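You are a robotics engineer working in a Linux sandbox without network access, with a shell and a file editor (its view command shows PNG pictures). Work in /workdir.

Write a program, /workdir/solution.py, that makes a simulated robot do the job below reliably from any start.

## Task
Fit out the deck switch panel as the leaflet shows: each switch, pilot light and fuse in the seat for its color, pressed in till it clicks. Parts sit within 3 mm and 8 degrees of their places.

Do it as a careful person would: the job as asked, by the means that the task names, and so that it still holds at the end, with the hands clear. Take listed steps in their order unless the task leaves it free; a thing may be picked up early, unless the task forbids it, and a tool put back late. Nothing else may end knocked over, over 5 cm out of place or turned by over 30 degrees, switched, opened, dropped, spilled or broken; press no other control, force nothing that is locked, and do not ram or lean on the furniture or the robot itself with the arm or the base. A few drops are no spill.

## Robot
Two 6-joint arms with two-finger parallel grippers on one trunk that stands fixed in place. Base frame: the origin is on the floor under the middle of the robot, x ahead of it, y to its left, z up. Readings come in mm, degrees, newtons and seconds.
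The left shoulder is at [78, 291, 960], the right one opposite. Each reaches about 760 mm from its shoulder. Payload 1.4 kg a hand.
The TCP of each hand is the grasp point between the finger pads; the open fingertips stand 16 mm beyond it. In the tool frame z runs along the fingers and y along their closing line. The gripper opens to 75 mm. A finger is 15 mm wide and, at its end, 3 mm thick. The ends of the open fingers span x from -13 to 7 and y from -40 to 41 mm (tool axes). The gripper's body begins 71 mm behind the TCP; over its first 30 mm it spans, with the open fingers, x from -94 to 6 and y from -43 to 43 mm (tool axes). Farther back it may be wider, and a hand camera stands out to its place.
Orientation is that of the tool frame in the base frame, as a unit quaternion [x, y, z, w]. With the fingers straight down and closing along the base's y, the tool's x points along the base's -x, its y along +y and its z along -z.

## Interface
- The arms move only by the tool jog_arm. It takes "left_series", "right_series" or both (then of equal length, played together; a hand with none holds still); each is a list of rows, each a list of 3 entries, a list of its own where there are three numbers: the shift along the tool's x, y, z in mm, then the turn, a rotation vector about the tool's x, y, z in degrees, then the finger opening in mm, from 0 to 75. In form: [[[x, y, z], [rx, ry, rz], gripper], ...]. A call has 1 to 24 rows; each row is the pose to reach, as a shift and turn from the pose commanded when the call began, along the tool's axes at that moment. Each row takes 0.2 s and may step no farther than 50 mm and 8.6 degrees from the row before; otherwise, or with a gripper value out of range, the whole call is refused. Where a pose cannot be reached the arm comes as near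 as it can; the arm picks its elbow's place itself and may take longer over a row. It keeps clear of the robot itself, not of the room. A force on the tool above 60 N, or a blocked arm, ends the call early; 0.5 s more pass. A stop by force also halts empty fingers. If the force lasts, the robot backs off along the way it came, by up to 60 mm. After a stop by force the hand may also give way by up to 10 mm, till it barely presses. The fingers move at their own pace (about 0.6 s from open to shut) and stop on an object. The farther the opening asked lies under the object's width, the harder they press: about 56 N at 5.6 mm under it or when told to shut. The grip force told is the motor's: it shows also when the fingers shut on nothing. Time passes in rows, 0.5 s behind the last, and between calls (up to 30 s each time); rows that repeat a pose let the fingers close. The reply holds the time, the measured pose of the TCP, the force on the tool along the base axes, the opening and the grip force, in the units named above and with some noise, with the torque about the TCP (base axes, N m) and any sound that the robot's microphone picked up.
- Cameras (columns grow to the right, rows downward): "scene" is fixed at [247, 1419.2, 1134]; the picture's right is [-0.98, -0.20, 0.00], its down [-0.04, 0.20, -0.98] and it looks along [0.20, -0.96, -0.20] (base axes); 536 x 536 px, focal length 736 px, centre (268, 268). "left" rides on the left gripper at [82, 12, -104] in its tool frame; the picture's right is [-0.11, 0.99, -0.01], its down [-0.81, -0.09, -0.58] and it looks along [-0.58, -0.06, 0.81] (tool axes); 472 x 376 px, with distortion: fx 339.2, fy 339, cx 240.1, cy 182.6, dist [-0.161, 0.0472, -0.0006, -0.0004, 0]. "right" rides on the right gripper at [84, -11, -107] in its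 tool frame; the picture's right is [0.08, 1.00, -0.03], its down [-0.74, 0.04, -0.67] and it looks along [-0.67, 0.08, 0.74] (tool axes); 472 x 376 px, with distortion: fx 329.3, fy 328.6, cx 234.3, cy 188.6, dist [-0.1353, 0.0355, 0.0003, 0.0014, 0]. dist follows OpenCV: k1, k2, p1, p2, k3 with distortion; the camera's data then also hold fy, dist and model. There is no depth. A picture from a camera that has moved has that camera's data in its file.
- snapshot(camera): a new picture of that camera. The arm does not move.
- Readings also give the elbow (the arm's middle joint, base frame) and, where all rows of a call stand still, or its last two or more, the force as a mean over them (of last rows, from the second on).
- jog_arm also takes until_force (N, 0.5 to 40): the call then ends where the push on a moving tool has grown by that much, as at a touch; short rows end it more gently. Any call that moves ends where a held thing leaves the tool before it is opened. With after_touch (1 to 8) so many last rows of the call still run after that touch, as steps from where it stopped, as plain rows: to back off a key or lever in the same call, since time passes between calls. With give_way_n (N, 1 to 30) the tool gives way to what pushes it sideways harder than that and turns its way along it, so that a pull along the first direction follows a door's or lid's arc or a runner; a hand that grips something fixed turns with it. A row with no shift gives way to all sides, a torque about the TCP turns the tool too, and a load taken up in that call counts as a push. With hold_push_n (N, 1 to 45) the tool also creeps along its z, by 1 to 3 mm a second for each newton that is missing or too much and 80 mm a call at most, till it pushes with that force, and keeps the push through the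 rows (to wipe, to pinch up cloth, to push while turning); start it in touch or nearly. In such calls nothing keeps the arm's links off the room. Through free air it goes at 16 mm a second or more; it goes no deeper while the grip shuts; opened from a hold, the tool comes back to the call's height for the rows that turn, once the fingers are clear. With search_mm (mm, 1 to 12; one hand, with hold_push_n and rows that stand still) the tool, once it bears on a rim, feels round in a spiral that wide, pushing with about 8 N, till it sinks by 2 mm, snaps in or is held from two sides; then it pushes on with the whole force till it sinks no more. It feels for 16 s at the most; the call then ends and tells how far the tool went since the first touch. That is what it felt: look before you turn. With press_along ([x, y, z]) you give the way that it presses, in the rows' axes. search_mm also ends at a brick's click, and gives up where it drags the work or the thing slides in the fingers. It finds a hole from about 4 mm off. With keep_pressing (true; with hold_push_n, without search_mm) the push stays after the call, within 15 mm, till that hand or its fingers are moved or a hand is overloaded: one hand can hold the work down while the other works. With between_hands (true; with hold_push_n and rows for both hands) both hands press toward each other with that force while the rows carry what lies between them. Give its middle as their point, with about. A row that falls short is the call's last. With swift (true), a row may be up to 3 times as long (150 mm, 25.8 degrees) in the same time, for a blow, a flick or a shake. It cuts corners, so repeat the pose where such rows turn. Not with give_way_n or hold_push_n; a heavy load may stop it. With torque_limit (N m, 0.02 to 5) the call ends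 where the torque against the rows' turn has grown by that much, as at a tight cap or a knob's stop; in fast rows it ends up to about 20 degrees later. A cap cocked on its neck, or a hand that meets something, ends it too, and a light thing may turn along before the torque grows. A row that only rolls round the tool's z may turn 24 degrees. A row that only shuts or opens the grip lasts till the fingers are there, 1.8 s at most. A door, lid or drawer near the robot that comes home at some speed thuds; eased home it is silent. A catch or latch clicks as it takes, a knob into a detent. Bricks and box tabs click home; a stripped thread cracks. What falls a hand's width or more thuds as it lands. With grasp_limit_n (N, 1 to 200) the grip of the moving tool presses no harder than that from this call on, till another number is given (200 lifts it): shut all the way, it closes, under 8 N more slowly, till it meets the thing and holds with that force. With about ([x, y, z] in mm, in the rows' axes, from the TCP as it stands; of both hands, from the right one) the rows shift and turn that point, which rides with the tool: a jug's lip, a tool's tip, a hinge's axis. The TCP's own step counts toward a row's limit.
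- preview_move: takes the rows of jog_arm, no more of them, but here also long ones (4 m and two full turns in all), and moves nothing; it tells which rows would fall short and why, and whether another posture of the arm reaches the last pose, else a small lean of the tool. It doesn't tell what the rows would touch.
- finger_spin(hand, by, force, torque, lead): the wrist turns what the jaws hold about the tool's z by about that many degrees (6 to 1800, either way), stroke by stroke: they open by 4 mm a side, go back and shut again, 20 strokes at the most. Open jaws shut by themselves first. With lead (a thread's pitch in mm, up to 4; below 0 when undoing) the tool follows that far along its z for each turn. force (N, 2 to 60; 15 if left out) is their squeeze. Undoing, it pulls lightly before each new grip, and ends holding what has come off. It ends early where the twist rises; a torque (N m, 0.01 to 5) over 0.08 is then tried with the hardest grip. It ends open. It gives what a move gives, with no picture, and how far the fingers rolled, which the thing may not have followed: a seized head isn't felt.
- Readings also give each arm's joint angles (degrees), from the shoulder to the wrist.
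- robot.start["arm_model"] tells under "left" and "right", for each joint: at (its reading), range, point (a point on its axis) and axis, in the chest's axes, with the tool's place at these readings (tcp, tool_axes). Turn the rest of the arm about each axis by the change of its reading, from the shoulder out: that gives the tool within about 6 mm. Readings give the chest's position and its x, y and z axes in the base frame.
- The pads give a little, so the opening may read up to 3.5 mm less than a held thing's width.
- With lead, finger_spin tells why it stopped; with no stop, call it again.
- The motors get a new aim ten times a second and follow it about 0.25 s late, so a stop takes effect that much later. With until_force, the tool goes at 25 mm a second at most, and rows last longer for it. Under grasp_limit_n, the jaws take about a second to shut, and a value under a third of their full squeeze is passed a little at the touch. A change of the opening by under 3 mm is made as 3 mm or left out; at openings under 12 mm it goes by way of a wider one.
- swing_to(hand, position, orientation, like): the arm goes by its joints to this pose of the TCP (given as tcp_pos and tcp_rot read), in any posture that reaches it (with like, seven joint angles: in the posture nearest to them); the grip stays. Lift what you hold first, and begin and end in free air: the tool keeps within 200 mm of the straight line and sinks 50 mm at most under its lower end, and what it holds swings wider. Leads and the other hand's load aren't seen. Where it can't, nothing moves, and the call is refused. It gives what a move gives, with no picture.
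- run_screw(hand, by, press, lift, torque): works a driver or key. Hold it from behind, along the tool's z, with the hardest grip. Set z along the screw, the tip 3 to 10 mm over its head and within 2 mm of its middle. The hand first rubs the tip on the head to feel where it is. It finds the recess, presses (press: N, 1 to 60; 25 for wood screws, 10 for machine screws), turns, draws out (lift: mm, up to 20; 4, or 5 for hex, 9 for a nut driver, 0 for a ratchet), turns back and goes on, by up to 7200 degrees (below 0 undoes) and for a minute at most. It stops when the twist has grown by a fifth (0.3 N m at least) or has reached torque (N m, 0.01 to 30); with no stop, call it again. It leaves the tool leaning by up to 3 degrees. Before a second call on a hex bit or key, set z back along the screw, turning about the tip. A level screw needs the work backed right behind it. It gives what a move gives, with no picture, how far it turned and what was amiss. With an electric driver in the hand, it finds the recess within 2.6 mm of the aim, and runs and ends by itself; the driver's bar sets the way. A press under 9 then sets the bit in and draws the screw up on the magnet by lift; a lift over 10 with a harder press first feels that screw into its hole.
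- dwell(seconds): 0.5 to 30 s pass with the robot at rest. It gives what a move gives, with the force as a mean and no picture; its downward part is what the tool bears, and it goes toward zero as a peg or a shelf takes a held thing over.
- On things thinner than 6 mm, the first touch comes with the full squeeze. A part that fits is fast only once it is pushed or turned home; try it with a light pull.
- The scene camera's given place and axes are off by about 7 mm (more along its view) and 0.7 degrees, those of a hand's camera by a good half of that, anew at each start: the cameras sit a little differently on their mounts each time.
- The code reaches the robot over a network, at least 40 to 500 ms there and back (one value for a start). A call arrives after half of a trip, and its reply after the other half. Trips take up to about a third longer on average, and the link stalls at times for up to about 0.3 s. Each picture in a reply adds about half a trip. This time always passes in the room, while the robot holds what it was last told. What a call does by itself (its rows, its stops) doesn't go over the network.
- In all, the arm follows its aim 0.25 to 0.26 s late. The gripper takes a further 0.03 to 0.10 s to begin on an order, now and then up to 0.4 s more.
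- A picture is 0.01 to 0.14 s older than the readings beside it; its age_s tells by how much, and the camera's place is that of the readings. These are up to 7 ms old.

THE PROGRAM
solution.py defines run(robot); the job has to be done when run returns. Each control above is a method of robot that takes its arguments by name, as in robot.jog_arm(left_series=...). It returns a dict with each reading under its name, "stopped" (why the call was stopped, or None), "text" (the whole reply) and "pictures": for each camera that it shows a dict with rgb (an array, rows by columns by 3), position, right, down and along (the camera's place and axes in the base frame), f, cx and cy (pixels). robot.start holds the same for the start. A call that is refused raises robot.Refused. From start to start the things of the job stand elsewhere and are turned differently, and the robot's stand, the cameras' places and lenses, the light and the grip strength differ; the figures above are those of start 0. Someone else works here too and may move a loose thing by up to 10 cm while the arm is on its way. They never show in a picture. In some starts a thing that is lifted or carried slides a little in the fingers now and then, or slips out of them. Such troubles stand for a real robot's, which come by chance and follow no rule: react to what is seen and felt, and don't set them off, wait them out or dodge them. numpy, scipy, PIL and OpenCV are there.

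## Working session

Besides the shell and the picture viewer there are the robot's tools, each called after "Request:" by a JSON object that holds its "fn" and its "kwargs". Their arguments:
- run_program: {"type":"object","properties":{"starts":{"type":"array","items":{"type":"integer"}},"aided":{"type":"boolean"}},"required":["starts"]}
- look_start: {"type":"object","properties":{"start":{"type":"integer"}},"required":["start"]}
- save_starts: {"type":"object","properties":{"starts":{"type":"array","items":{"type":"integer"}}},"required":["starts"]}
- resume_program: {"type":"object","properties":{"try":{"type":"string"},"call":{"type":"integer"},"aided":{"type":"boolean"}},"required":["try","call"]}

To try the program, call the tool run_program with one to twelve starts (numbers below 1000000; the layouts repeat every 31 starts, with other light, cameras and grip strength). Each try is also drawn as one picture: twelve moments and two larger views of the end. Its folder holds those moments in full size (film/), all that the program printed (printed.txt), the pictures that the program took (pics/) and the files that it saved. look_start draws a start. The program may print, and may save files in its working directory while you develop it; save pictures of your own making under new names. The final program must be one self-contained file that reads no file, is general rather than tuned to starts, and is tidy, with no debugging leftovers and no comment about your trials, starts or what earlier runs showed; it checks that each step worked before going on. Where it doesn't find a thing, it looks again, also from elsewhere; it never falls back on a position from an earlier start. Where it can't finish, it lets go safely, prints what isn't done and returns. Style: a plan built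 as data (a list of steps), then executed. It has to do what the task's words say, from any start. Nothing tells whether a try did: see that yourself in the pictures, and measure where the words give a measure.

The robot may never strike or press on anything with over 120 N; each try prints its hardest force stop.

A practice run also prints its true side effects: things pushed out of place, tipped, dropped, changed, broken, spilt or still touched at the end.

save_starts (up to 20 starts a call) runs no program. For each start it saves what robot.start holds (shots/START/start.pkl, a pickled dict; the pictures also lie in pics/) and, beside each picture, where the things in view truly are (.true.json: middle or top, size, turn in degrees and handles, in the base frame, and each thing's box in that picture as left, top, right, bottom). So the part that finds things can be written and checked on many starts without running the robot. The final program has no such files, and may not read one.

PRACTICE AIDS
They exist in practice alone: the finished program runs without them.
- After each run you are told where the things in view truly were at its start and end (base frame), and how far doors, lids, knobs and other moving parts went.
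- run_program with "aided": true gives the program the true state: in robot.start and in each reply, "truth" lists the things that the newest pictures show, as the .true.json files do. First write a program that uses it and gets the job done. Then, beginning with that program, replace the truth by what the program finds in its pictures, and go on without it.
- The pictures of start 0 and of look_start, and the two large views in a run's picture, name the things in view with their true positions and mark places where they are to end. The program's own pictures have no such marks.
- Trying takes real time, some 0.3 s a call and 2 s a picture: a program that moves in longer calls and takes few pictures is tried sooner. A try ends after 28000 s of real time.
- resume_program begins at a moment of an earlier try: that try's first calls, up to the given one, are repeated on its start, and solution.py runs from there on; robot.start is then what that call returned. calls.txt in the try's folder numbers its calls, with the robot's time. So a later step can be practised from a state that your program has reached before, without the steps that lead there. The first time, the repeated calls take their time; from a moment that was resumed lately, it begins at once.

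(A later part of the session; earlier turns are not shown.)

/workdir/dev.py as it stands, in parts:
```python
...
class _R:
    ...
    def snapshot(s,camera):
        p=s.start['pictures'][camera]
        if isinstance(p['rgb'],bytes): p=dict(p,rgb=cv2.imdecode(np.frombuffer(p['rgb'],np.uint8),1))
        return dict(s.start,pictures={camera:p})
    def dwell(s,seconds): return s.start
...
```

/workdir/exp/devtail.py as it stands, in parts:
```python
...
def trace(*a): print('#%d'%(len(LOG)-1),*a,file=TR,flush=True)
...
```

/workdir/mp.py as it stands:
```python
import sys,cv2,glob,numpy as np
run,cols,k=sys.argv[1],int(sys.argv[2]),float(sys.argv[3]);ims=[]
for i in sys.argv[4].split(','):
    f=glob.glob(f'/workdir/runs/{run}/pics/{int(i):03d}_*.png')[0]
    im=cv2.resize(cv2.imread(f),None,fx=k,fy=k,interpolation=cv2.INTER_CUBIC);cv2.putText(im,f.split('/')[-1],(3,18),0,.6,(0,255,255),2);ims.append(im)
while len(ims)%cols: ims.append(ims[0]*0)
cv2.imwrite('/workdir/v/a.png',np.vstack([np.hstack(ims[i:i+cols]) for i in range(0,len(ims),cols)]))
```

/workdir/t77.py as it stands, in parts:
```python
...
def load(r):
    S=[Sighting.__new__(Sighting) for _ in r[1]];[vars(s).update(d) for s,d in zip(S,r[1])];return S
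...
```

```bash
cd /workdir && cat src/c_shapes.py && sed -n 1,110p src/f_parts.py
```

```text
# ---------------------------------------------------------------------------
# Shapes. Panel and parts are given at scale 1; their common scale is measured.
# ---------------------------------------------------------------------------

WIDE_OPEN = 75.0
FINGER_TIP = Solid([(5, 0, 16), (5, 1.3, 16), (-6, 0, 16), (-6, 1.3, 16),
                    (5.5, 0, -8), (5.5, 7, -8), (-25, 0, -8), (-25, 7, -8)])
FINGER_ROOT = Solid([(5.5, 0, -8), (5.5, 7, -8), (-25, 0, -8), (-25, 7, -8),
                     (6, 0, -58), (6, 26, -58), (-88, 0, -58), (-88, 26, -58), (-80, 0, -44)])
FINGER_END = Solid([*itertools.product((-5.3, 5.3), (0, 3.0), [14.6]),     # as the hand's camera sees it
                    *itertools.product((-25, 6.1), (0, 6.5), [-8])])
PALM = Solid(list(itertools.product((-96, 8), (-64, 64), (-56, -95))))
CAMERA = block(30, 30, -28, 2)
MIRROR = np.diag([1.0, -1.0, 1.0, 1.0])

PITCH = 47.0
COLUMNS = PITCH * (2.5 - np.arange(6))
ROW = {"fuse": 39.87, "light": 0.0, "switch": -46.13}
PANEL_FRONT, PANEL_BACK, PANEL_HALF, PANEL_HEIGHT = -85.0, 73.0, 154.0, 45.0
SWITCH_HOLE, LIGHT_HOLE, CHAMFER = (33.2, 21.3), 10.8, 0.9
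HOLDER = block(14.2, 36.1, 0.0, 4.9)
SEAT_PATCH = {"fuse": HOLDER, "light": block(LIGHT_HOLE, LIGHT_HOLE, -1, 0), "switch": block(*SWITCH_HOLE, -1, 0)}
PANEL_BOX = Solid(list(itertools.product((PANEL_FRONT, PANEL_BACK), (-PANEL_HALF, PANEL_HALF), (-PANEL_HEIGHT, 0))))
PANEL_FOOT = Solid(list(itertools.product((PANEL_FRONT, PANEL_BACK), (-178, 178), (-PANEL_HEIGHT, -37))))

# The block in which the fuses and the lights stand ready
TRAY_LENGTH, TRAY_WIDTH, TRAY_HEIGHT = 243.0, 208.0, 18.3
TRAY = block(TRAY_LENGTH, TRAY_WIDTH, -TRAY_HEIGHT, 0)
TRAY_HOLES = {kind: np.array(list(itertools.product((38.5 * side, 93 * side), (-75.4, 0, 75.4), [0])))
              for kind, side in (("fuse", 1), ("light", -1))}


def hand_solids(tool, opening, margin):
    """The gripper's bodies, for a tool pose in a camera's frame."""
    fingers = [tool @ shift(y=opening / 2), tool @ MIRROR @ shift(y=opening / 2)]
    return ([(FINGER_TIP, finger, margin) for finger in fingers]
            + [(FINGER_ROOT, finger, margin + 0.5) for finger in fingers] + [(PALM, tool, margin)])


def fingers_outline(eye):
    """The silhouette of the ends of the wide open fingers, in the tool's frame."""
    outlines = []
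    for finger in (shift(y=WIDE_OPEN / 2), MIRROR @ shift(y=WIDE_OPEN / 2)):
        rows = FINGER_END.outline(moved(inverse(finger), eye), 1.0)
        outlines.append(rows[rows[:, 2] > 0] * np.tile(np.diag(finger)[:3], 3) + np.r_[finger[:3, 3], np.zeros(6)])
    return np.vstack(outlines)


def rim(rows, eye):
    """Where the dark of a chamfered hole ends: at the chamfer's foot, or at its lip if that hides it."""
    foot, lip = rows[:, :3] - CHAMFER * UP, rows[:, :3] + CHAMFER * rows[:, 6:9]
    hidden = ((eye - lip) * (UP - rows[:, 6:9])).sum(axis=1) < 0
    return np.c_[np.where(hidden[:, None], lip, foot), rows[:, 3:]]


def seat_outline(kind, eye):
    """The edge of an empty seat's dark patch."""
    if kind == "fuse":
        return HOLDER.outline(eye, 3.0)
    if kind == "light":
        angles = np.arange(16) * np.pi / 8
        out = np.c_[np.cos(angles), np.sin(angles), 0 * angles]
        return rim(np.c_[out * LIGHT_HOLE / 2, np.cross(UP, out), out], eye)
    half = np.r_[SWITCH_HOLE, 0] / 2
    sides = [(np.array(out), np.cross(UP, out)) for out in ((1, 0, 0), (-1, 0, 0), (0, 1, 0), (0, -1, 0))]
    return rim(np.vstack([edge_points((out - along) * half, (out + along) * half, out, 3.0, 1.0)
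                          for out, along in sides]), eye)


def panel_outline(eye, filled=()):
    rows = [np.zeros((0, 9))]
    for kind, column in itertools.product(ROW, range(6)):
        if (kind, column) not in filled:
            middle = np.array([ROW[kind], COLUMNS[column], 0.0])
            rows.append(seat_outline(kind, eye - middle) + np.r_[middle, np.zeros(6)])
    return np.vstack(rows)


# ---------------------------------------------------------------------------
# The parts, and finding them in pictures
# ---------------------------------------------------------------------------

@dataclass(eq=False)
class Kind:
    """A kind of part. Its z points out of the seat; its origin is where it bears on the seat."""
    name: str
    colours: tuple  # of the six parts in the kit
    bodies: list    # solids and their finishes
    symmetry: int   # the least turn about z, in degrees, that is taken to change nothing
    grips: dict     # for setting it in: the hand's heading in degrees, and the width between the fingers
    tips: float     # how far over the origin the fingertips then stay
    wrap: float     # how far past its axis the middle of the pads then reaches
    waist: float    # the z at which it is taken when it has fallen over
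    rise: float     # how far over the panel's face the seat lies
    travel: float   # how far over its place it waits to be pressed in
    rests: tuple    # how it may be put down: tilts about x (0) or y (1), in degrees
    falls: tuple    # how else it may land

    def __post_init__(self):
        self.hull = Solid(np.vstack([solid.corners for solid, _ in self.bodies]))
        self.foot, self.top = self.hull.corners[:, 2].min(), self.hull.corners[:, 2].max()
        self.head = np.array([0.0, 0.0, self.top / 2])


def rocker_half(sign):
    profile = (0, 3.6), (0, 11.1), (15.1, 3.6), (15.1, 14.3)
    return Solid([(sign * x, y, z) for y in (-9.7, 9.7) for x, z in profile])


def blade(sign):
    return Solid(list(itertools.product((-0.6, 0.6), (4.4 * sign, 12.6 * sign), (-13.0, 0))))


FUSE = Kind("fuse", ("yellow", "yellow", "green", "orange", "red", "blue"),
            [(block(8.7, 28.8, 0, 21.0), "paint"), (blade(1), "tin"), (blade(-1), "tin")],
            symmetry=180, grips={0: 28.8}, tips=6.0, wrap=0.0, waist=10.5, rise=4.9, travel=5.3,
            rests=((1, 90),), falls=((0, 90), (1, 180), (1, 0)))
LIGHT = Kind("light", 2 * ("red", "yellow", "green"),
             [(lathed((15, 3.4), (15, 10.4), (13.7, 12.35), (11.1, 13.5)), "paint"),
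              (lathed((16.8, 0), (16.8, 3.4)), "chrome"), (lathed((10, 0), (10, -12.8), (7.8, -14)), "black")],
             symmetry=15, grips={0: 15.0}, tips=3.0, wrap=2.3, waist=4.0, rise=0.0, travel=0.6,
             rests=((1, 90),), falls=((1, 74), (1, 50), (1, 25), (1, 180), (1, 0)))
SWITCH = Kind("switch", 2 * ("black", "white", "red"),
              [(rocker_half(1), "paint"), (rocker_half(-1), "paint"),
               (block(36.8, 24.8, 0, 3.6), "black"), (block(31.9, 20.1, -18.3, 0), "black")],
              symmetry=180, grips={0: 19.4, 90: 30.2}, tips=5.3, wrap=0.0, waist=1.8, rise=0.0, travel=1.3,
              rests=((1, 0), (0, 82.7), (1, 82.4)), falls=((1, 180),))
KINDS = (FUSE, LIGHT, SWITCH)   # in the order of the leaflet's steps


@dataclass(eq=False)
class Part:
    """A part, at its pose in the room or, while it is held, in the tool's frame."""
    kind: Kind
    colour: str
    scale: float
    pose: np.ndarray = None
    doubt: np.ndarray = None    # covariance of the pose, about the head
    sunk: bool = False          # its foot is in a hole
    column: int = None          # the seat that it stands in
    presses: int = 0
    home: bool = False          # it has clicked
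    hue: float = None
    merit: float = 0.0          # how well it matched its last picture

    @property
    def body(self):
        return self.pose @ sized(self.scale)

    @property
    def head(self):
        return moved(self.body, self.kind.head)

    @property
    def fallen(self):
        return self.pose[2, 2] < 0.95

    @property
    def cocked(self):
        return self.pose[2, 2] < 0.995

    def overlaps(self, other):
        return np.linalg.norm(self.head - other.head) < 22

    def resting(self, spot, attitude):
        """Its pose with the head over a spot on a floor, turned as `attitude` is."""
        body = attitude @ sized(self.scale)
        lowest = moved(body, self.kind.hull.corners)[:, 2].min()
        return shift(*(spot - np.r_[moved(body, self.kind.head)[:2], lowest])) @ attitude

    def layers(self, eye):
        """Its bodies in sight with their colours, the farthest from `eye` first."""
        def distance(body):
            heights = body[0].corners[:, 2]
            return abs(eye[2] - np.clip(eye[2], heights.min(), heights.max()))

        return [(solid, self.colour if finish == "paint" else finish)
                for solid, finish in sorted(self.kind.bodies, key=distance, reverse=True)
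                if solid.middle[2] > 0 or not self.sunk]

    def outline(self, eye):
        """The edges that show against something of another colour."""
        layers = self.layers(eye)
        from_eye = shift(*-eye)
        edges = [np.zeros((0, 9))]
        for solid, finish in layers:
            if finish == "chrome":
                continue
```

```bash
cd /workdir && python mp.py 047_start193 3 1.0 620,622,624,627,662,664
```

```text
(no output)
```

View /workdir/v/a.png

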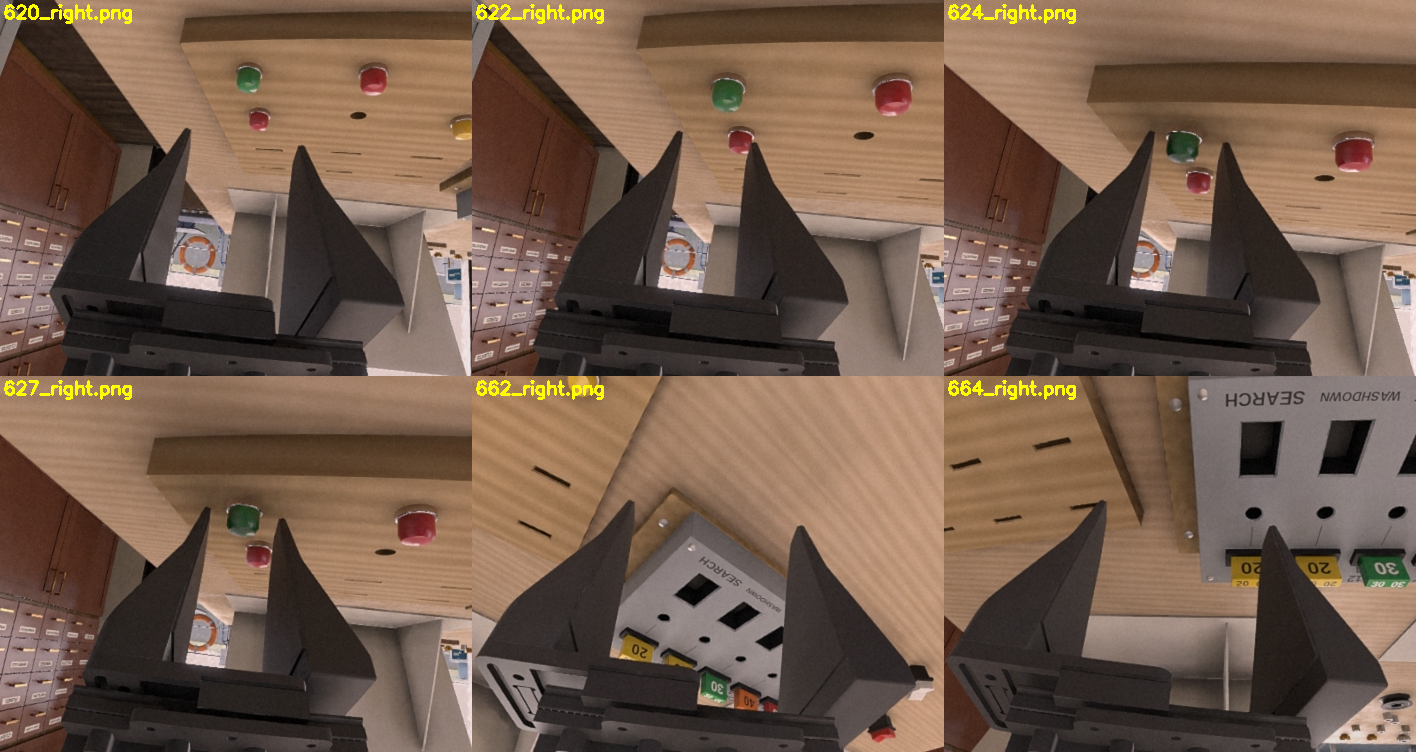

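```bash
cd /workdir && cp solution.py final_047.py && cat > t.py <<'E'
import pickle,numpy as np
L=pickle.load(open('runs/046_start183/log.pkl','rb'))
for i in range(606,614):
    n,k,r=L[i]
    print(i,n,r['t'],r['right_tcp_pos'],r['right_tcp_rot'],r['right_contact_force'],r['right_moment'],r['right_gripper_width'],r['right_finger_force'],r['right_joint angles'])
print([[np.round(a,1).tolist(),np.round(b,1).tolist(),round(c,1)] for a,b,c in L[609][1]['right_series']])
print(L[609][2]['text'])
pickle.dump(L[609][1]['right_series'],open('exp/rows183.pkl','wb'))
E
python t.py; sed -n 605,612p runs/046_start183/calls.txt; cat src/h_bench.py | sed -n 1,300p
```

```text
606 jog_arm 1062.0 [472.9, -251.4, 774.2] [-0.118, 0.958, 0.008, 0.26] [-0.1, -0.3, 0.9] [-0.04, 0.03, -0.01] 32.5 0.1 [7.1, 31.4, 0.0, 118.4, 0.1, 89.2, -6.8]
607 jog_arm 1062.9 [471.5, -251.9, 773.8] [-0.118, 0.959, 0.007, 0.257] [-0.5, -0.3, 0.1] [0.03, 0.01, 0.0] 32.5 0.2 [7.1, 31.4, 0.0, 118.4, 0.4, 89.2, -6.7]
605 1060.9 s snapshot
606 1062.0 s jog_arm
607 1062.9 s jog_arm
608 1063.0 s snapshot
609 1064.6 s jog_arm
610 1065.4 s swing_to
611 1067.0 s jog_arm
612 1069.7 s jog_arm
# ---------------------------------------------------------------------------
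# The work place, and routes for the parts across it
# ---------------------------------------------------------------------------

PAD = np.array([-1.5, 0.0, 10.0])
ROOM_TO_GRIP = 16.0
TIP_CLEARANCE = 1.5


@dataclass(eq=False)
class Place:
    """Where a part is or may be put: a seat of the panel (with its column), a hole of the tray, or an open spot."""
    pose: np.ndarray
    column: int = None
    hole: bool = False
    steady: bool = True     # the part stays as it is put there


@dataclass(eq=False)
class Grasp:
    pose: np.ndarray    # the tool in the part's frame
    width: float
    lean: int
    sets_in: bool       # it leaves the part's foot free

    @property
    def cost(self):
        return ((self.lean - 18) / 15) ** 2 + 2 * abs(self.pose[2, 1])


@dataclass
class Leg:
    """One arm takes a part, with the tool at `grasp` in the part's frame, and puts it at `target`."""
    arm: Arm
    grasp: np.ndarray
    width: float
    target: Place
    cost: float


class Bench:
    def __init__(self, panel):
        self.frame, self.scale = upright(*panel[:4]), panel[4]
        self.panel = self.frame @ sized(self.scale)
        self.table = panel[2] - PANEL_HEIGHT * self.scale
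        self.cruise = panel[2] + 80
        self.tray = self.panel @ shift(-50, -340, TRAY_HEIGHT - PANEL_HEIGHT)
        self.front = PANEL_FRONT    # how far toward the robot the table is known to reach, in the panel's frame
        self.leaflet = None         # for each kind of part, the colours of its seats from left to right
        self.parts = []
        self.decoys = []            # what has been looked into during a search
        self.last_seen = self.frame[:3, 3]

    def seat(self, kind, column):
        middle = self.scale * np.array([ROW[kind.name], COLUMNS[column], kind.rise])
        return Place(self.frame @ shift(*middle), column, hole=True)

    def holes(self, kind):
        """The seats and the holes of the tray that take a kind of part."""
        in_tray = [upright(*moved(self.tray, hole), yaw_of(self.tray)) for hole in TRAY_HOLES.get(kind.name, ())]
        return [self.seat(kind, column) for column in range(6)] + [Place(pose, hole=True) for pose in in_tray]

    def add(self, part):
        """List a part that has been found, with the hole that it may stand in. Deep in a hole it can't be cocked."""
        part.sunk, part.column = False, None
        for hole in self.holes(part.kind):
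            x, y, z = gap(hole.pose, part.pose)[:3]
            if part.pose[2, 2] > 0.8 and np.hypot(x, y) < 7 and z < -part.kind.foot * part.scale - 3:
                part.sunk, part.column = True, hole.column
                if z < 4:
                    part.pose = upright(*part.head - part.scale * part.kind.head, yaw_of(part.pose))
        self.parts.append(part)

    def lose(self, part):
        self.parts.remove(part)
        self.last_seen = part.head

    def seated(self):
        return {(part.kind.name, part.column): part for part in self.parts if part.column is not None}

    def is_proud(self, part):
        """Whether a part stands higher in its seat than one that waits to be pressed in."""
        return gap(self.seat(part.kind, part.column).pose, part.pose)[2] > part.kind.travel + 2.5

    def missing(self, kind):
        """The colours of the parts of a kind whose places are not known."""
        known = Counter(part.colour for part in self.parts if part.kind is kind)
        return list((Counter(kind.colours) - known).elements())

    def locate_tray(self):
        """Lay the tray's holes under the parts that stand in it."""
        parts = [part for part in self.parts if part.sunk and part.column is None]

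        def misfit(tray):
            misses = [np.linalg.norm(moved(tray, TRAY_HOLES[part.kind.name]) - part.pose[:3, 3], axis=1)
                      for part in parts]
            return sum(min(*miss, 20) for miss in misses) + 0.03 * travel(self.tray, tray)

        self.tray = min((upright(*part.pose[:2, 3], self.tray[2, 3], yaw * DEG) @ sized(self.scale) @ shift(*-hole)
                         for part in parts[:3] for hole in TRAY_HOLES[part.kind.name] for yaw in range(-60, 61)),
                        key=misfit, default=self.tray)

    def off_panel(self, x, y):
        """How far a spot lies outside the panel's outline."""
        x, y, _ = moved(inverse(self.panel), [x, y, 0])
        return self.scale * max(PANEL_FRONT - x, x - PANEL_BACK, abs(y) - PANEL_HALF)

    def off_tray(self, x, y):
        x, y, _ = moved(inverse(self.tray), [x, y, 0])
        return self.scale * max(abs(x) - TRAY_LENGTH / 2, abs(y) - TRAY_WIDTH / 2)

    def is_on_site(self, x, y):
        """Whether a spot lies near where a part was lost, or on the table short of what stands behind the panel."""
        return (np.hypot(*self.last_seen[:2] - [x, y]) < 125
                or self.front - 90 < moved(inverse(self.frame), [x, y, 0])[0] < PANEL_BACK + 40)

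    def floor(self, x, y):
        """The point at a spot on which a thing would lie."""
        if self.off_panel(x, y) < 0:
            return np.array([x, y, self.panel[2, 3]])
        return np.array([x, y, self.tray[2, 3] if self.off_tray(x, y) < 0 else self.table])

    def levels(self, x, y):
        """The heights on which a thing near a spot may lie."""
        return {self.floor(x + dx, y + dy)[2] for dx, dy in itertools.product((-12, 12), repeat=2)}

    def screens(self, view, before=None):
        """The parts as screens for a picture: all, or those that are nearer than the part `before`."""
        back = inverse(view.pose)

        def distance(part):
            return np.linalg.norm(moved(back, part.head)) if part else np.inf

        return [(part.kind.hull, back @ part.body, 1.5 if before else 3.0)
                for part in self.parts if distance(part) < distance(before)]

    def hole_mask(self, view):
        """The pixels of the dark seats and holes."""
        places = [(SEAT_PATCH[kind], self.panel @ shift(ROW[kind], y)) for kind in ROW for y in COLUMNS]
        places += [(SEAT_PATCH["light"], self.tray @ shift(*hole)) for hole in TRAY_HOLES["light"]]
        places = [(patch, inverse(view.pose) @ pose) for patch, pose in places]
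        covers = [view.cover(patch, pose, np.zeros(2), view.gray.shape[::-1])
                  for patch, pose in places if pose[2, 3] > 60]
        return cv2.dilate(sum(covers, np.zeros_like(view.gray)), np.ones((7, 7))) > 0

    def is_clear(self, skin, tool, taken=None, leeway=0.0):
        """Whether a hand with this skin keeps off the table, the panel, the tray and all parts but `taken`."""
        points = moved(tool, skin)
        margins = np.clip(0.04 * np.linalg.norm(skin - PAD, axis=1) - 1, 0, 4)
        if (points[:, 2] < self.table + margins).any():
            return False
        low = points[:, 2] < self.panel[2, 3] + 45
        obstacles = [(PANEL_BOX, self.panel, 0.0), (PANEL_FOOT, self.panel, 0.0), (TRAY, self.tray, 0.0)]
        obstacles += [(part.kind.hull, part.body, 1.5) for part in self.parts
                      if part is not taken and np.linalg.norm(points - part.head, axis=1).min() < 45]
        for solid, pose, least in obstacles:
            distances = (moved(inverse(pose), points[low]) @ solid.planes[:, :3].T + solid.planes[:, 3]).max(axis=1)
            if (distances < np.maximum(margins[low], least) + leeway).any():
                return False
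        return True

    def free_spots(self, taken, count=8):
        """Spots of bare table, no nearer to its edge than the parts stood at first."""
        def room(spot):
            others = [np.hypot(*(part.head - spot)[:2]) for part in self.parts if part is not taken]
            return min(self.off_panel(*spot[:2]) + 5, self.off_tray(*spot[:2]) + 15, 110, *others)

        grid = itertools.product(np.arange(self.front, 0, 20), range(-500, 501, 20), [-PANEL_HEIGHT * self.scale])
        spots = [spot for spot in moved(self.frame, list(grid)) if abs(spot[1]) < 400 and room(spot) > 50]
        chosen = []
        for spot in sorted(spots, key=lambda spot: 0.3 * spot[0] - room(spot)):
            if all(np.linalg.norm(spot - other) > 70 for other in chosen):
                chosen.append(spot)
        return chosen[:count]

    def open_places(self, part, attitudes, steady=True):
        return [Place(part.resting(spot, turn(2, yaw * DEG) @ attitude), steady=steady)
                for spot, attitude, yaw in itertools.product(self.free_spots(part), attitudes, range(0, 360, 30))]

    def stops(self, part):
        """Where a part may be put down on its way: loosely in a seat of another colour, or on the table."""
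        kind = part.kind
        seats = [self.seat(kind, column) for column, colour in enumerate(self.leaflet[kind])
                 if kind is not SWITCH and colour != part.colour and (kind.name, column) not in self.seated()]
        attitudes = [turn(axis, tilt * DEG) for axis, tilt in kind.rests if part.fallen or not tilt]
        return seats + self.open_places(part, attitudes)


def levelled(tool):
    """The tool turned about its pads till it closes level. In closing, the fingers turn a part into line with them."""
    return shift(*moved(tool, PAD)) @ pointing(yaw_of(tool), np.arctan2(-tool[2, 0], -tool[2, 2])) @ shift(*-PAD)


def setting_grasps(part):
    """Grasps on a part's head. On a part that lies, the fingertips stay off the floor."""
    for (heading, width), lean in itertools.product(part.kind.grips.items(), range(8, 57, 2)):
        tool, about = pointing(0, lean * DEG), turn(2, heading * DEG)
        tips, ahead = moved(tool, FINGER_TIP.corners), part.kind.wrap - moved(tool, PAD)[0]
        if part.fallen:
            flank = part.scale * (part.kind.hull.corners @ about[:3, 0]).max()
            ahead = min(ahead, flank - TIP_CLEARANCE - tips[:, 0].max())
        pose = about @ shift(ahead, 0, part.kind.tips * part.scale - tips[:, 2].min()) @ tool
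        yield Grasp(pose, width * part.scale, lean, True)


def fetching_grasps(part):
    """Grasps across a fallen part, as it lies."""
    corners, waist = moved(part.body, part.kind.hull.corners), moved(part.body, part.kind.waist * UP)
    for axis, sense, lean in itertools.product(part.pose[:3, :3].T, (1, -1), range(-36, 55, 6)):
        if abs(axis[2]) < 0.6:
            x, y, z = sense * axis
            tool = turn(2, np.arctan2(-x, y)) @ turn(0, np.arcsin(z)) @ pointing(0, lean * DEG)
            span = (corners - waist) @ axis
            tool[:3, 3] = waist + axis * (span.min() + span.max()) / 2 - moved(tool, PAD)
            tips = moved(levelled(tool), FINGER_TIP.corners)
            tool[2, 3] += max(corners[:, 2].min() + TIP_CLEARANCE - tips[:, 2].min(), 0)
            yield Grasp(inverse(part.pose) @ tool, np.ptp(span), lean, False)


def route_cost(legs):
    return sum(leg.cost for leg in legs)


class Router:
    """Finds the way of a part to its seat. Where no arm has both in reach with one grasp, it is put down between.

    A rough router also allows grasps that meet the part askew."""

    def __init__(self, bench, arms, part, rough=False):
        self.bench, self.arms, self.part = bench, arms, part
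        under_floor = bench.floor(*part.head[:2])[2] - moved(part.body, part.kind.hull.corners)[:, 2].min()
        self.start = Place(shift(z=np.clip(under_floor, 0, 3) * part.fallen) @ part.pose)
        self.grasps = [*setting_grasps(part), *(fetching_grasps(part) if part.fallen else ())]
        self.most_roll = 0.55 if rough else 0.18
        skews = (-20, 0, 20) if rough and not part.fallen else (0,)
        self.twists = np.array([turn(2, (angle + skew) * DEG)
                                for angle in range(0, 360, part.kind.symmetry) for skew in skews])
        self.skins = {(arm, width): arm.skin(width + ROOM_TO_GRIP)
                      for arm in arms for width in {grasp.width for grasp in self.grasps}}
        self.known = {}

    def hold(self, place, arm, grasp):
        """The easiest way round for an arm to have a grasp at a place: its cost and the part's twist."""
        options = []
        for twist, tool in zip(self.twists, place.pose @ self.twists @ grasp.pose):
            roll = abs(tool[2, 1])
            if roll < self.most_roll and tool[2, 2] < -0.5:
                tool = levelled(tool)
                if (spare := arm.spare(shift(z=18) @ tool)) >= 0:
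                    wrist = joint_angles(arm.hand, tool)[0][5]
                    options.append((12 / (spare + 6) + wrist**2 / 2 + 5 * roll, twist, tool))
        leeway = 0 if place is self.start or place.hole else 10
        for cost, twist, tool in sorted(options, key=lambda option: option[0]):
            if self.bench.is_clear(self.skins[arm, grasp.width], tool, self.part, leeway):
                return cost, twist
        return None

    def holds(self, place):
        if place not in self.known:
            self.known[place] = {(arm, grasp): hold for arm, grasp in itertools.product(self.arms, self.grasps)
                                 if (grasp.sets_in or not place.hole) and (hold := self.hold(place, arm, grasp))}
        return self.known[place]

    def leg(self, source, target):
        takes, puts = self.holds(source), self.holds(target)

        def cost(way):
            return 4 + takes[way][0] + puts[way][0] + way[1].cost

        way = min((way for way in takes if way in puts), key=cost, default=None)
        if way is None:
            return None
        (arm, grasp), take, put = way, takes[way][1], puts[way][1]
        return Leg(arm, take @ grasp.pose, grasp.width, replace(target, pose=target.pose @ put @ take.T), cost(way))

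    def cheapest(self, source, onward):
        """The cheapest route from a place, given the routes onward from others."""
        routes = [[leg, *rest] for target, rest in onward.items() if (leg := self.leg(source, target))]
        return min(routes, key=route_cost, default=None)

    def route(self, goal):
        """The cheapest list of legs to the goal, worked out backward from it."""
        onward, stops = {goal: []}, self.bench.stops(self.part)
        best = self.cheapest(self.start, onward)
        for count in range(2, 6):
            if best and (route_cost(best) < 5 * count or len(best) < count - 1):
                break
            onward.update({stop: legs for stop in stops if (legs := self.cheapest(stop, onward))})
            best = self.cheapest(self.start, onward)
        return best

    def way_out(self):
        """A leg that takes an awkward part to an open spot. One that has fallen is set down aslant, to tip over."""
        pose = self.part.pose
        tipped = [pose @ turn(axis, angle * DEG)
                  for axis in range(3) for angle in (-65, 65) if abs(pose[2, axis]) < 0.6]
        places = self.bench.open_places(self.part, tipped if self.part.fallen else [pose], steady=False)
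        return self.cheapest(self.start, dict.fromkeys(places, ()))

Traceback (most recent call last):
  File "/workdir/t.py", line 5, in <module>
    print(i,n,r['t'],r['right_tcp_pos'],r['right_tcp_rot'],r['right_contact_force'],r['right_moment'],r['right_gripper_width'],r['right_finger_force'],r['right_joint angles'])
              ~^^^^^
KeyError: 't'
```

```bash
cd /workdir && sed -i "s/    print(i,n,r\['t'\]/    if 't' in r: print(i,n,r['t']/" t.py && python t.py | cut -c1-900; cat > exp/probe_a.py <<'E'
import pickle,numpy as np
def show(tag,r):
    print(tag,r['t'],r['right_tcp_pos'],r['right_contact_force'],r['right_moment'],r['right_gripper_width'],r['right_finger_force'],r['right_joint angles'],(r['stopped'] or '')[:90])
def run(robot):
    rows=pickle.load(open('/workdir/exp/rows183.pkl','rb'))
    show('orig',robot.jog_arm(right_series=rows))
    robot.snapshot(camera='right')
    show('dwell',robot.dwell(seconds=1))
    robot.snapshot(camera='scene')
E
cp exp/probe_a.py solution.py
```

```text
606 jog_arm 1062.0 [472.9, -251.4, 774.2] [-0.118, 0.958, 0.008, 0.26] [-0.1, -0.3, 0.9] [-0.04, 0.03, -0.01] 32.5 0.1 [7.1, 31.4, 0.0, 118.4, 0.1, 89.2, -6.8]
607 jog_arm 1062.9 [471.5, -251.9, 773.8] [-0.118, 0.959, 0.007, 0.257] [-0.5, -0.3, 0.1] [0.03, 0.01, 0.0] 32.5 0.2 [7.1, 31.4, 0.0, 118.4, 0.4, 89.2, -6.7]
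609 jog_arm 1064.6 [477.3, -250.7, 782.9] [-0.119, 0.956, 0.008, 0.268] [0.8, -0.6, 0.7] [0.03, 0.01, -0.04] 14.5 54.0 [7.2, 30.3, 0.0, 117.9, 0.7, 89.3, -6.7]
610 swing_to 1065.4 [477.5, -250.9, 783.4] [-0.118, 0.956, 0.007, 0.269] [-0.2, -0.1, 0.3] [-0.03, -0.03, 0.01] 14.5 53.8 [7.1, 30.3, 0.0, 117.9, 0.7, 89.2, -6.7]
611 jog_arm 1067.0 [477.4, -251.5, 783.2] [-0.117, 0.956, 0.007, 0.269] [0.7, 1.0, 0.1] [0.01, -0.01, 0.0] 32.5 0.1 [7.0, 30.3, 0.0, 117.9, 0.7, 89.2, -6.8]
612 jog_arm 1069.7 [478.5, -251.3, 810.1] [-0.117, 0.956, 0.007, 0.269] [0.2, -0.5, -1.0] [0.01, 0.01, 0.0] 32.5 0.2 [7.0, 26.5, 0.0, 116.1, 6.3, 89.2, -6.8]
613 jog_arm 1071.9 [458.7, -257.4, 864.5] [-0.118, 0.956, 0.012, 0.27] [0.9, 1.2, -0.5] [-0.01, 0.0, -0.01] 32.5 0.1 [6.2, 15.9, 0.0, 116.6, 16.2, 88.3, -7.4]
[[[-1.7, -0.5, 0.3], [0.1, -0.4, 0.1], 25.1], [[-1.7, -0.5, 0.3], [0.1, -0.4, 0.1], 21.9], [[-1.7, -0.5, 0.3], [0.1, -0.4, 0.1], 18.7], [[-1.7, -0.5, 0.3], [0.1, -0.4, 0.1], 15.5], [[-1.7, -0.5, 0.3], [0.1, -0.4, 0.1], 12.3], [[-1.7, -0.5, 0.3], [0.1, -0.4, 0.1], 0.0], [[-1.7, -0.5, 0.3], [0.1, -0.4, 0.1], 0.0], [[-1.7, -0.5, 0.3], [0.1, -0.4, 0.1], 0.0], [[-1.7, -0.5, 0.3], [0.1, -0.4, 0.1], 0.0], [[-1.7, -0.5, 0.3], [0.1, -0.4, 0.1], 0.0]]
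t: 1064.6
left_tcp_pos: [281.0, 399.2, 953.6]
left_tcp_rot: [0.06, 0.998, -0.002, -0.018]
left_contact_force: [0.4, -0.2, 0.3]
left_mean force: [0.46, -0.49, -0.53]
left_moment: [0.02, -0.02, -0.01]
left_gripper_width: 47.3
left_finger_force: 0.0
left_joint angles: [-19.2, 4.1, 0.0, 106.8, 71.1, 90.5, -26.1]
left_elbow: [97.0, 313.0, 1222.9]
right_tcp_pos: [477.3, -250.7, 782.9]
right_tcp_rot: [-0.119, 0.956, 0.008, 0.268]
right_contact_force: [0.8, -0.6, 0.7]
right_mean force: [-3.1, -0.46, 7.47]
right_moment: [0.03, 0.01, -0.04]
right_gripper_width: 14.5
right_finger_force: 54.0
right_joint angles: [7.2, 30.3, 0.0, 117.9, 0.7, 89.3, -6.7]
right_elbow: [211.9, -281.0, 1188.1]
right joints allow a turn about the tool's z of: [130.0, -110.0]
chest position: [0.1, -0.0, 960.0]
chest axes: [[1.0, 0.0, 0.0], [0.0, 1.0, 0.0], [0.0, 0.0, 1.0]]
stops so far: 1, the hardest at 91 N
stopped in row 6 (right hand): the force on the tool passed its limit at 91 N (the readings are from after the stop); the commanded pose is now the measured one
```

Request:
{"fn": "resume_program", "kwargs": {"try": "046_start183", "call": 608}}

```text
start 183: the program ran to its end; ended at 1067 s after 4 calls; force stops 0; side effects: sp lamp3 is still touched; picture: runs/048_start183/film.png
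truly, at the start (base frame, mm): rocker switch middle [380.0, 192.0, 748.0], turned 92.0 degrees; pilot light middle [514.0, -409.0, 750.0], turned 51.0 degrees; fuse middle [592.0, -389.0, 755.0], turned -73.0 degrees; rocker switch middle [619.0, 356.0, 748.0], turned 98.0 degrees; pilot light middle [437.0, -346.0, 750.0], turned 128.0 degrees; fuse middle [552.0, -233.0, 755.0], turned -75.0 degrees; rocker switch middle [398.0, 279.0, 748.0], turned 132.0 degrees; pilot light middle [457.0, -424.0, 750.0], turned -69.0 degrees; fuse middle [609.0, -218.0, 755.0], turned -75.0 degrees; rocker switch middle [499.0, 421.0, 748.0], turned 73.0 degrees; pilot light middle [474.0, -253.0, 750.0], turned -80.0 degrees; fuse middle [572.0, -311.0, 755.0], turned -75.0 degrees; rocker switch middle [398.0, 342.0, 748.0], turned -75.0 degrees; pilot light middle [417.0, -268.0, 750.0], turned -49.0 degrees; fuse middle [629.0, -296.0, 755.0], turned 105.0 degrees; rocker switch middle [512.0, 281.0, 748.0], turned -90.0 degrees
truly, at the end (base frame, mm): rocker switch middle [380.0, 192.0, 748.0], turned 92.0 degrees; pilot light middle [560.0, 53.0, 778.0], turned 97.0 degrees; fuse middle [611.0, 151.0, 788.0], turned -94.0 degrees; rocker switch middle [619.0, 356.0, 748.0], turned 98.0 degrees; pilot light middle [441.0, -345.0, 750.0], turned 127.0 degrees; fuse middle [607.0, 100.0, 788.0], turned -94.0 degrees; rocker switch middle [398.0, 279.0, 748.0], turned 132.0 degrees; pilot light middle [568.0, 154.0, 778.0], turned -11.0 degrees; fuse middle [603.0, 49.0, 788.0], turned -94.0 degrees; rocker switch middle [499.0, 421.0, 748.0], turned 73.0 degrees; pilot light middle [481.0, -253.0, 758.0], turned -80.0 degrees; fuse middle [600.0, -1.0, 788.0],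 turned -94.0 degrees; rocker switch middle [398.0, 342.0, 748.0], turned -75.0 degrees; pilot light middle [564.0, 103.0, 778.0], turned 2.0 degrees; fuse middle [596.0, -51.0, 789.0], turned 86.0 degrees; rocker switch middle [512.0, 281.0, 748.0], turned -90.0 degrees
orig 1065.5 [479.0, -251.2, 783.7] [-0.9, 0.7, 1.9] [-0.03, 0.01, 0.03] 14.5 53.9 [7.0, 30.3, 0.0, 117.7, 0.6, 89.2, -6.7] 
dwell 1067.2 [479.0, -251.2, 783.7] [-1.4, 0.6, 1.6] [0.0, 0.04, -0.02] 14.5 53.7 [7.0, 30.3, 0.0, 117.7, 0.6, 89.2, -6.7]
```

```bash
cd /workdir && cat > t.py <<'E'
import glob,re,numpy as np
rows=[]
for f in sorted(glob.glob('runs/0[34]*/trace.txt')):
    n=int(f[5:8])
    if n<35 or n==44: continue
    at=None
    for l in open(f):
        m=re.match(r'#(\d+) +at part \d+ (.*)',l)
        if m: at=[float(x) for x in m[2].replace('|','').split()]
        m=re.match(r'#(\d+) +shut (.*)',l)
        if m and at:
            v=[float(x) for x in m[2].replace('|','').split()]
            rows.append((f[5:-10],int(m[1]),v,at))
print(len(rows))
for name,lo,hi in (('light',10,16.3),('mid',16.3,21),('wide',21,40)):
    R=[r for r in rows if lo<r[2][6]<=hi]
    z=np.array([r[2][2] for r in R]);d=np.array([np.linalg.norm(r[2][:3]) for r in R])
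    print(name,len(R),'dz pct',np.percentile(z,[1,10,50,90,97,99,100]).round(1),'|d|',np.percentile(d,[50,90,97,99,100]).round(1))
    for r in sorted(R,key=lambda r:-np.linalg.norm(r[2][:3]))[:14 if name=='light' else 5]: print('   ',r[0],r[1],r[2],r[3][:3])
E
python t.py
```

```text
1663
light 512 dz pct [-1.3 -0.3  0.3  1.7  3.1  4.3 10.5] |d| [ 0.7  2.4  3.8  4.5 12.9]
    046_start188 713 [7.0, 2.5, 10.5, 0.6, -1.8, 0.0, 13.3] [0.1, 0.5, 0.8]
    037_start153 551 [2.2, -3.1, 7.7, -0.6, -0.4, -0.1, 13.7] [-0.5, 0.5, 0.1]
    037_start150 9382 [1.7, -2.8, 4.6, -0.7, -0.5, -0.0, 14.1] [-1.0, 0.1, 0.2]
    046_start180 527 [0.3, -1.6, 5.3, -0.2, -0.0, -0.1, 15.8] [0.1, 1.1, -0.8]
    046_start177 668 [0.9, 0.5, 5.2, 0.2, -0.4, 0.0, 13.7] [-0.2, 0.4, 0.1]
    040_start164 726 [1.3, 0.2, 4.3, 0.1, -0.5, -0.0, 13.3] [-0.1, -0.1, 0.4]
    046_start179 593 [1.3, -1.9, 3.8, -0.4, -0.3, -0.0, 14.8] [0.8, 0.4, -0.4]
    046_start185 681 [3.4, 0.5, 2.8, 0.1, -0.6, 0.2, 13.6] [0.6, -0.3, 0.4]
    041_start172 585 [2.7, 0.7, 3.4, 0.1, -0.8, 0.1, 13.0] [-0.6, -0.8, 0.3]
    037_start149 550 [2.7, -0.6, 3.4, -0.2, -0.7, -0.1, 14.8] [-0.6, -0.1, -0.2]
    041_start168 573 [0.9, -1.4, 4.0, -0.2, -0.1, 0.1, 14.2] [0.2, 0.2, 0.7]
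    046_start186 722 [1.0, 0.3, 4.1, 0.1, -0.3, 0.0, 14.5] [-0.4, 0.1, -0.1]
    037_start149 648 [1.4, -0.6, 3.8, -0.2, -0.3, -0.0, 14.4] [0.1, 0.0, 0.5]
    041_start173 557 [2.5, -1.0, 2.8, -0.2, -0.7, -0.1, 13.4] [-0.5, -0.7, 0.2]
mid 416 dz pct [-0.9 -0.3  0.1  0.8  1.9  3.   3.8] |d| [0.5 1.2 2.2 3.7 5.2]
    037_start777777 917 [3.6, -0.8, 3.7, -0.2, -0.8, -0.0, 19.0] [-1.5, 0.3, -1.1]
    043_start158 855 [4.1, -0.7, 3.0, -0.1, -0.7, -0.0, 20.2] [-0.5, 0.1, 0.2]
    035_start127 747 [2.2, 0.5, 3.8, 0.0, -0.3, 0.1, 20.1] [-0.3, 0.1, -1.1]
    043_start172 787 [2.5, 1.0, 3.0, 0.2, -0.4, 0.1, 17.8] [-0.2, 0.1, 0.0]
    041_start174 967 [1.2, -0.1, 3.6, -0.1, -0.2, 0.1, 18.4] [-0.6, 0.4, 0.2]
wide 728 dz pct [-1.8 -0.5  0.1  1.1  2.3  3.6  5.2] |d| [0.6 2.  2.8 4.  5.7]
    040_start163 418 [2.3, -0.7, 5.2, -0.0, -0.5, 0.0, 27.3] [-0.3, -0.7, -1.2]
    041_start175 248 [-1.8, 1.3, -5.0, 0.2, 0.3, 0.0, 27.6] [0.1, -0.2, -0.8]
    037_start54321 854 [2.0, -0.1, 4.6, 0.0, -0.2, -0.0, 23.6] [-0.3, -0.0, -0.1]
    040_start157 400 [2.2, -0.5, 4.3, -0.1, -0.6, 0.1, 27.4] [-0.4, -0.1, -0.7]
    037_start152 486 [1.9, -0.2, 3.8, -0.0, -0.3, 0.0, 30.4] [-0.4, 0.0, -0.9]
```

```bash
cd /workdir && ls runs/046_start183/ck*.pkl | sed 's/.*ck//' | sort -n | tr '\n' ' '; ls -t exp | head -12; cat src/z_main.py src/j_search.py
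```

```text
138.pkl 174.pkl 216.pkl 254.pkl 305.pkl 346.pkl 382.pkl 430.pkl 475.pkl 509.pkl 560.pkl 597.pkl 613.pkl 663.pkl 755.pkl 790.pkl 818.pkl 854.pkl 888.pkl 938.pkl 969.pkl 1010.pkl 1048.pkl 1094.pkl probe_a.py
rows183.pkl
h1.py
devtail.py
g1.py
r.py
c1.py
p1.py
f1.py
e31.py
e30.py
8.py
# ---------------------------------------------------------------------------
# The plan
# ---------------------------------------------------------------------------

SEARCH_GRID = list(itertools.product(range(320, 700, 120), range(-560, 641, 150)))
ROUNDS = 3
MOST_LEGS, MOST_SETBACKS = 10, 3    # in one go at a seat
MOST_SECONDS = 7200


class Job:
    def __init__(self, robot):
        self.arms = {hand: Arm(robot, hand) for hand in SIDE}
        self.bench = None
        self.surveys, self.vain_searches = Counter(), Counter()

    @property
    def in_time(self):
        return all(arm.time < MOST_SECONDS for arm in self.arms.values())

    def call_on(self, arm):
        """Give an arm the table to itself."""
        for other in self.arms.values():
            if other is not arm:
                park(other)
        arm.swing(arm.q)

    def call_nearest(self, spot):
        arm = min(self.arms.values(), key=lambda arm: np.linalg.norm(arm_foot(arm.hand) - spot))
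        self.call_on(arm)
        return arm

    def measure(self):
        self.bench = measure_up(list(self.arms.values()))

    def is_measured(self):
        return self.bench is not None

    def read(self):
        self.call_on(self.arms["left"])
        self.bench.leaflet = read_leaflet(self.arms["left"], self.bench)

    def is_read(self):
        return self.is_measured() and self.bench.leaflet is not None

    def look_over(self, hand):
        arm, bench = self.arms[hand], self.bench
        self.call_on(arm)
        survey(arm, bench, [kind for kind in KINDS if STOCK_SIDE[kind] == hand], self.surveys[hand])
        if not self.surveys[hand]:
            bench.front = min([bench.front] + [moved(inverse(bench.frame), part.head)[0] for part in bench.parts])
        self.surveys[hand] += 1

    def is_listed(self, hand):
        return self.is_measured() and not any(self.bench.missing(kind) for kind in KINDS if STOCK_SIDE[kind] == hand)

    def search(self, kind):
        """Search for the missing parts of a kind, outward from where one was last seen."""
        bench, aside = self.bench, (0, 30, -30)[self.vain_searches[kind]]
        bench.decoys, origin = [], bench.last_seen[:2]
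        for x, y in [origin] + sorted(SEARCH_GRID, key=lambda spot: np.linalg.norm(spot - origin)):
            if bench.missing(kind) and bench.is_on_site(x, y) and self.in_time:
                spot = bench.floor(x, y)
                search_at(self.call_nearest(spot), bench, spot, aside, kind)
        self.vain_searches[kind] += bool(bench.missing(kind))

    def next_leg(self, kind, column):
        """The part to be moved toward a seat, and its next leg. One that has fallen goes first."""
        bench, arms, colours = self.bench, list(self.arms.values()), self.bench.leaflet[kind]
        colour, occupant = colours[column], bench.seated().get((kind.name, column))
        parts = [occupant] if occupant else [part for part in bench.parts if part.kind is kind
                                             and (part.column is None or colours[part.column] != colour)]
        parts = [part for part in parts if part.colour == colour and part.presses < 3]
        routes = [(part, legs) for part in parts if (legs := Router(bench, arms, part).route(bench.seat(kind, column)))]
        routes = routes or [(part, legs) for part in parts if (legs := Router(bench, arms, part, rough=True).way_out())]
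        if not routes:
            trace("!! NO ROUTE", colour, kind.name, column + 1, [p.head for p in parts])  # DEV
            return None
        part, legs = min(routes, key=lambda route: (not route[0].fallen, route_cost(route[1])))
        trace(colour, kind.name, column + 1, part.head, (np.arcsin(part.pose[2, :3].clip(-1, 1)) / DEG).round(), show(legs))  # DEV
        return part, legs[0]

    def carry(self, part, leg):
        """Take a part over one leg of its route, and tell whether that worked."""
        self.call_on(leg.arm)
        try:
            Carry(self.bench, part, leg).run()
        except Setback as setback:
            trace("!! SETBACK", setback)  # DEV
            if isinstance(setback, Gone):
                self.bench.lose(part)
                if part.sunk and part.column is None:
                    self.look_over(STOCK_SIDE[part.kind])
            return False
        return True

    def fill(self, kind, column):
        """Work on a seat, leg by leg, till its part has clicked home or nothing more can be tried."""
        outcomes = []
        while len(outcomes) < MOST_LEGS and outcomes.count(False) < MOST_SETBACKS and self.in_time:
            checkpoint(self)  # DEV
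            if self.bench.missing(kind) and self.vain_searches[kind] < 3:
                self.search(kind)
            occupant = self.bench.seated().get((kind.name, column))
            if occupant and self.bench.is_proud(occupant) and not occupant.cocked:
                look_again(self.call_nearest(occupant.head), self.bench, occupant)
            if self.is_filled(kind, column) or not (move := self.next_leg(kind, column)):
                return
            outcomes.append(self.carry(*move))

    def is_filled(self, kind, column):
        return self.is_measured() and any(part.home and (part.kind, part.column) == (kind, column)
                                          for part in self.bench.parts)

    def clear_hands(self):
        for arm in self.arms.values():
            park(arm)

    def are_hands_clear(self):
        return all(is_parked(arm) for arm in self.arms.values())


@dataclass
class Step:
    title: str
    action: Callable
    check: Callable
    needs: Callable = None      # what must hold before it can be tried
    arguments: tuple = ()

    def is_done(self, job):
        return self.check(job, *self.arguments)

    def attempt(self, job):
        if self.is_done(job) or (self.needs and not self.needs(job)):
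            return
        try:
            self.action(job, *self.arguments)
        except (Setback, ValueError, cv2.error) as trouble:
            trace("!! STEP", traceback.format_exc()[-600:])  # DEV
            print(f"{self.title}: {trouble}")


def make_plan():
    """The stages of the job in their order, each a list of steps."""
    return [[Step("find the panel", Job.measure, Job.is_measured)],
            [Step("read the leaflet", Job.read, Job.is_read, Job.is_measured)],
            [Step(f"find the parts on the {hand}", Job.look_over, Job.is_listed, Job.is_read, (hand,))
             for hand in SIDE],
            *([Step(f"fit the {kind.name} of seat {column + 1}", Job.fill, Job.is_filled, Job.is_read, (kind, column))
               for column in range(len(COLUMNS))] for kind in KINDS),
            [Step("take the hands clear", Job.clear_hands, Job.are_hands_clear)]]


def run(robot):
    """Carry out the plan. Within a stage, a step that has failed is tried again after the others."""
    job = Job(robot)
    job = dev_job(job, robot)  # DEV
    for stage in make_plan():
        for step in stage * ROUNDS:
            step.attempt(job)
        for step in stage:
            if not step.is_done(job):
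                print("not done:", step.title)


# ---------------------------------------------------------------------------
# Searching for a part that has been moved or has fallen
# ---------------------------------------------------------------------------

SIGHT = np.array([-0.47, 0.0, 0.88])    # the middle of a hand camera's free view, in the tool's axes
SIDES = (-40, 0, 40)                    # the headings from which a part is made out, in degrees
STANCES = (np.eye(4), shift(z=6) @ turn(0, 25 * DEG), shift(z=9) @ turn(1, 16 * DEG))   # of a part in a hole
UNSURE = spreads(3, 3, 2, 5, 5, 7)


def vantage(arm, bench, spot, aside):
    """A pose from which the camera sees a spot, heading `aside` degrees off the arm's own line; or None."""
    toward = spot - arm_foot(arm.hand)
    for lean in range(0, 33, 8):
        tool = shift(z=bench.cruise - 15) @ pointing(np.arctan2(toward[1], toward[0]) + aside * DEG, lean * DEG)
        eye, sight = moved(tool, arm.camera[:3, 3]), tool[:3, :3] @ SIGHT
        pose = shift(*(spot - eye - sight * (spot[2] - eye[2]) / sight[2])) @ tool
        if arm.spare(pose) > 3:
            return pose
    return None


def look_at(arm, bench, spot, asides):
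    """Pictures of a spot from several sides, in which all that is known is screened off."""
    arm.grip = WIDE_OPEN
    for pose in (vantage(arm, bench, spot, aside) for aside in asides):
        if pose is not None:
            arm.move(pose, 30)
            view = arm.look(3)
            view.screens += bench.screens(view)
            yield view


def lies(bench, part, floor):
    """The ways in which a part may have come to rest on a floor, in groups of like headings."""
    kind = part.kind
    poses = [(part.resting(floor, turn(axis, tilt * DEG)), False) for axis, tilt in kind.rests + kind.falls]
    poses += [(hole.pose @ stance, True) for hole in bench.holes(kind) if np.hypot(*(hole.pose[:2, 3] - floor[:2])) < 25
              for stance in STANCES]
    for pose, sunk in poses:
        pivot = shift(*replace(part, pose=pose).head)
        yaws = np.arange(0, kind.symmetry if abs(pose[2, 2]) > 0.99 else 360, 15) * DEG
        for group in np.array_split(yaws, (len(yaws) + 2) // 3):
            yield replace(part, sunk=sunk), [pivot @ turn(2, yaw) @ inverse(pivot) @ pose for yaw in group]


def guesses_at(view, bench, part, x, y):
    """The part's likely poses near a spot, the best first."""
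    return by_merit(best_match(view, *lie, 24)
                    for level in bench.levels(x, y) for lie in lies(bench, part, np.array([x, y, level])))


def glimpses(view, bench, part):
    """The part at the poses at which the picture may show it, the best first."""
    mask = view.mask(part.colour) if part.colour in PAINTS else 0
    if part.kind is not FUSE:
        mask = np.float32(np.maximum(mask, view.mask("black") * ~bench.hole_mask(view)))
    spots = [(x, y) for level in (bench.table, bench.tray[2, 3], bench.panel[2, 3])
             for x, y in blobs(view, mask, level + 8)
             if level in bench.levels(x, y) and bench.is_on_site(x, y)
             and np.linalg.norm(view.pose[:3, 3] - [x, y, level]) < 360]
    fits = [fit_merit(view, guess)
            for spot in spots for guess in guesses_at(view, bench, part, *spot)[:3] if guess.merit > 0.4]
    return [replace(fit, doubt=part.doubt) for fit in by_merit(fits) if fit.merit > 1.2]


def fit_all(views, part):
    """The part fitted to several pictures, with its mean merit in them."""
    loose = part.doubt
    for _ in range(2):
        part, merits = replace(part, doubt=loose), []
        for view in views:
            part = fit_merit(view, replace(part, doubt=part.doubt + spreads(0.6, 0.6, 0.3, 0.2, 0.2, 0.3)))
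            merits.append(part.merit)
    return replace(part, merit=np.mean(merits))


def make_out(views, bench, glimpse):
    """The part that pictures from several sides show where it was glimpsed, or None."""
    fits = [fit_all(views[number:] + views[:number], guess) for number, view in enumerate(views)
            for guess in guesses_at(view, bench, glimpse, *glimpse.head[:2])[:10]]
    part = max(fits, key=lambda fit: fit.merit, default=glimpse)
    trace("  glimpse", glimpse.colour, glimpse.head, round(float(glimpse.merit), 2), len(views), [(round(float(f.merit), 2), *f.head.round(), *(np.arcsin(f.pose[2, :3].clip(-1, 1)) / DEG).round(), f.sunk) for f in sorted(fits, key=lambda f: -f.merit)[:2]])  # DEV
    paints = [paint for paint in (paint_seen(view, part) for view in views) if paint[0]]
    if part.merit < 1.6 - 0.12 * len(views):
        return None
    colour = Counter(name for name, _ in paints).most_common(1)[0][0] if paints else part.colour
    hues = [hue for name, hue in paints if name == colour and hue is not None]
    return replace(part, colour=colour, hue=np.median(hues) if hues else None)


def look_again(arm, bench, part):
    """Make out anew how a listed part stands."""
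    others = copy(bench)
    others.parts = [other for other in bench.parts if other is not part]
    if found := make_out(list(look_at(arm, others, part.head, SIDES)), others, replace(part, doubt=UNSURE)):
        bench.parts.remove(part)
        bench.add(replace(found, colour=part.colour))


def search_at(arm, bench, spot, aside, kind):
    """Look round a spot for the missing parts of a kind, and list those that are made out."""
    for view, colour in itertools.product(look_at(arm, bench, spot, [aside]), dict.fromkeys(bench.missing(kind))):
        for glimpse in glimpses(view, bench, Part(kind, colour, bench.scale, doubt=UNSURE))[:7]:
            if colour in bench.missing(kind) and not any(glimpse.overlaps(other) for other in bench.decoys):
                part = make_out(list(look_at(arm, bench, glimpse.head, SIDES)), bench, glimpse)
                for found in share_out([part] if part else [], bench.missing(kind)):
                    bench.add(found)
                bench.decoys.append(glimpse)
```

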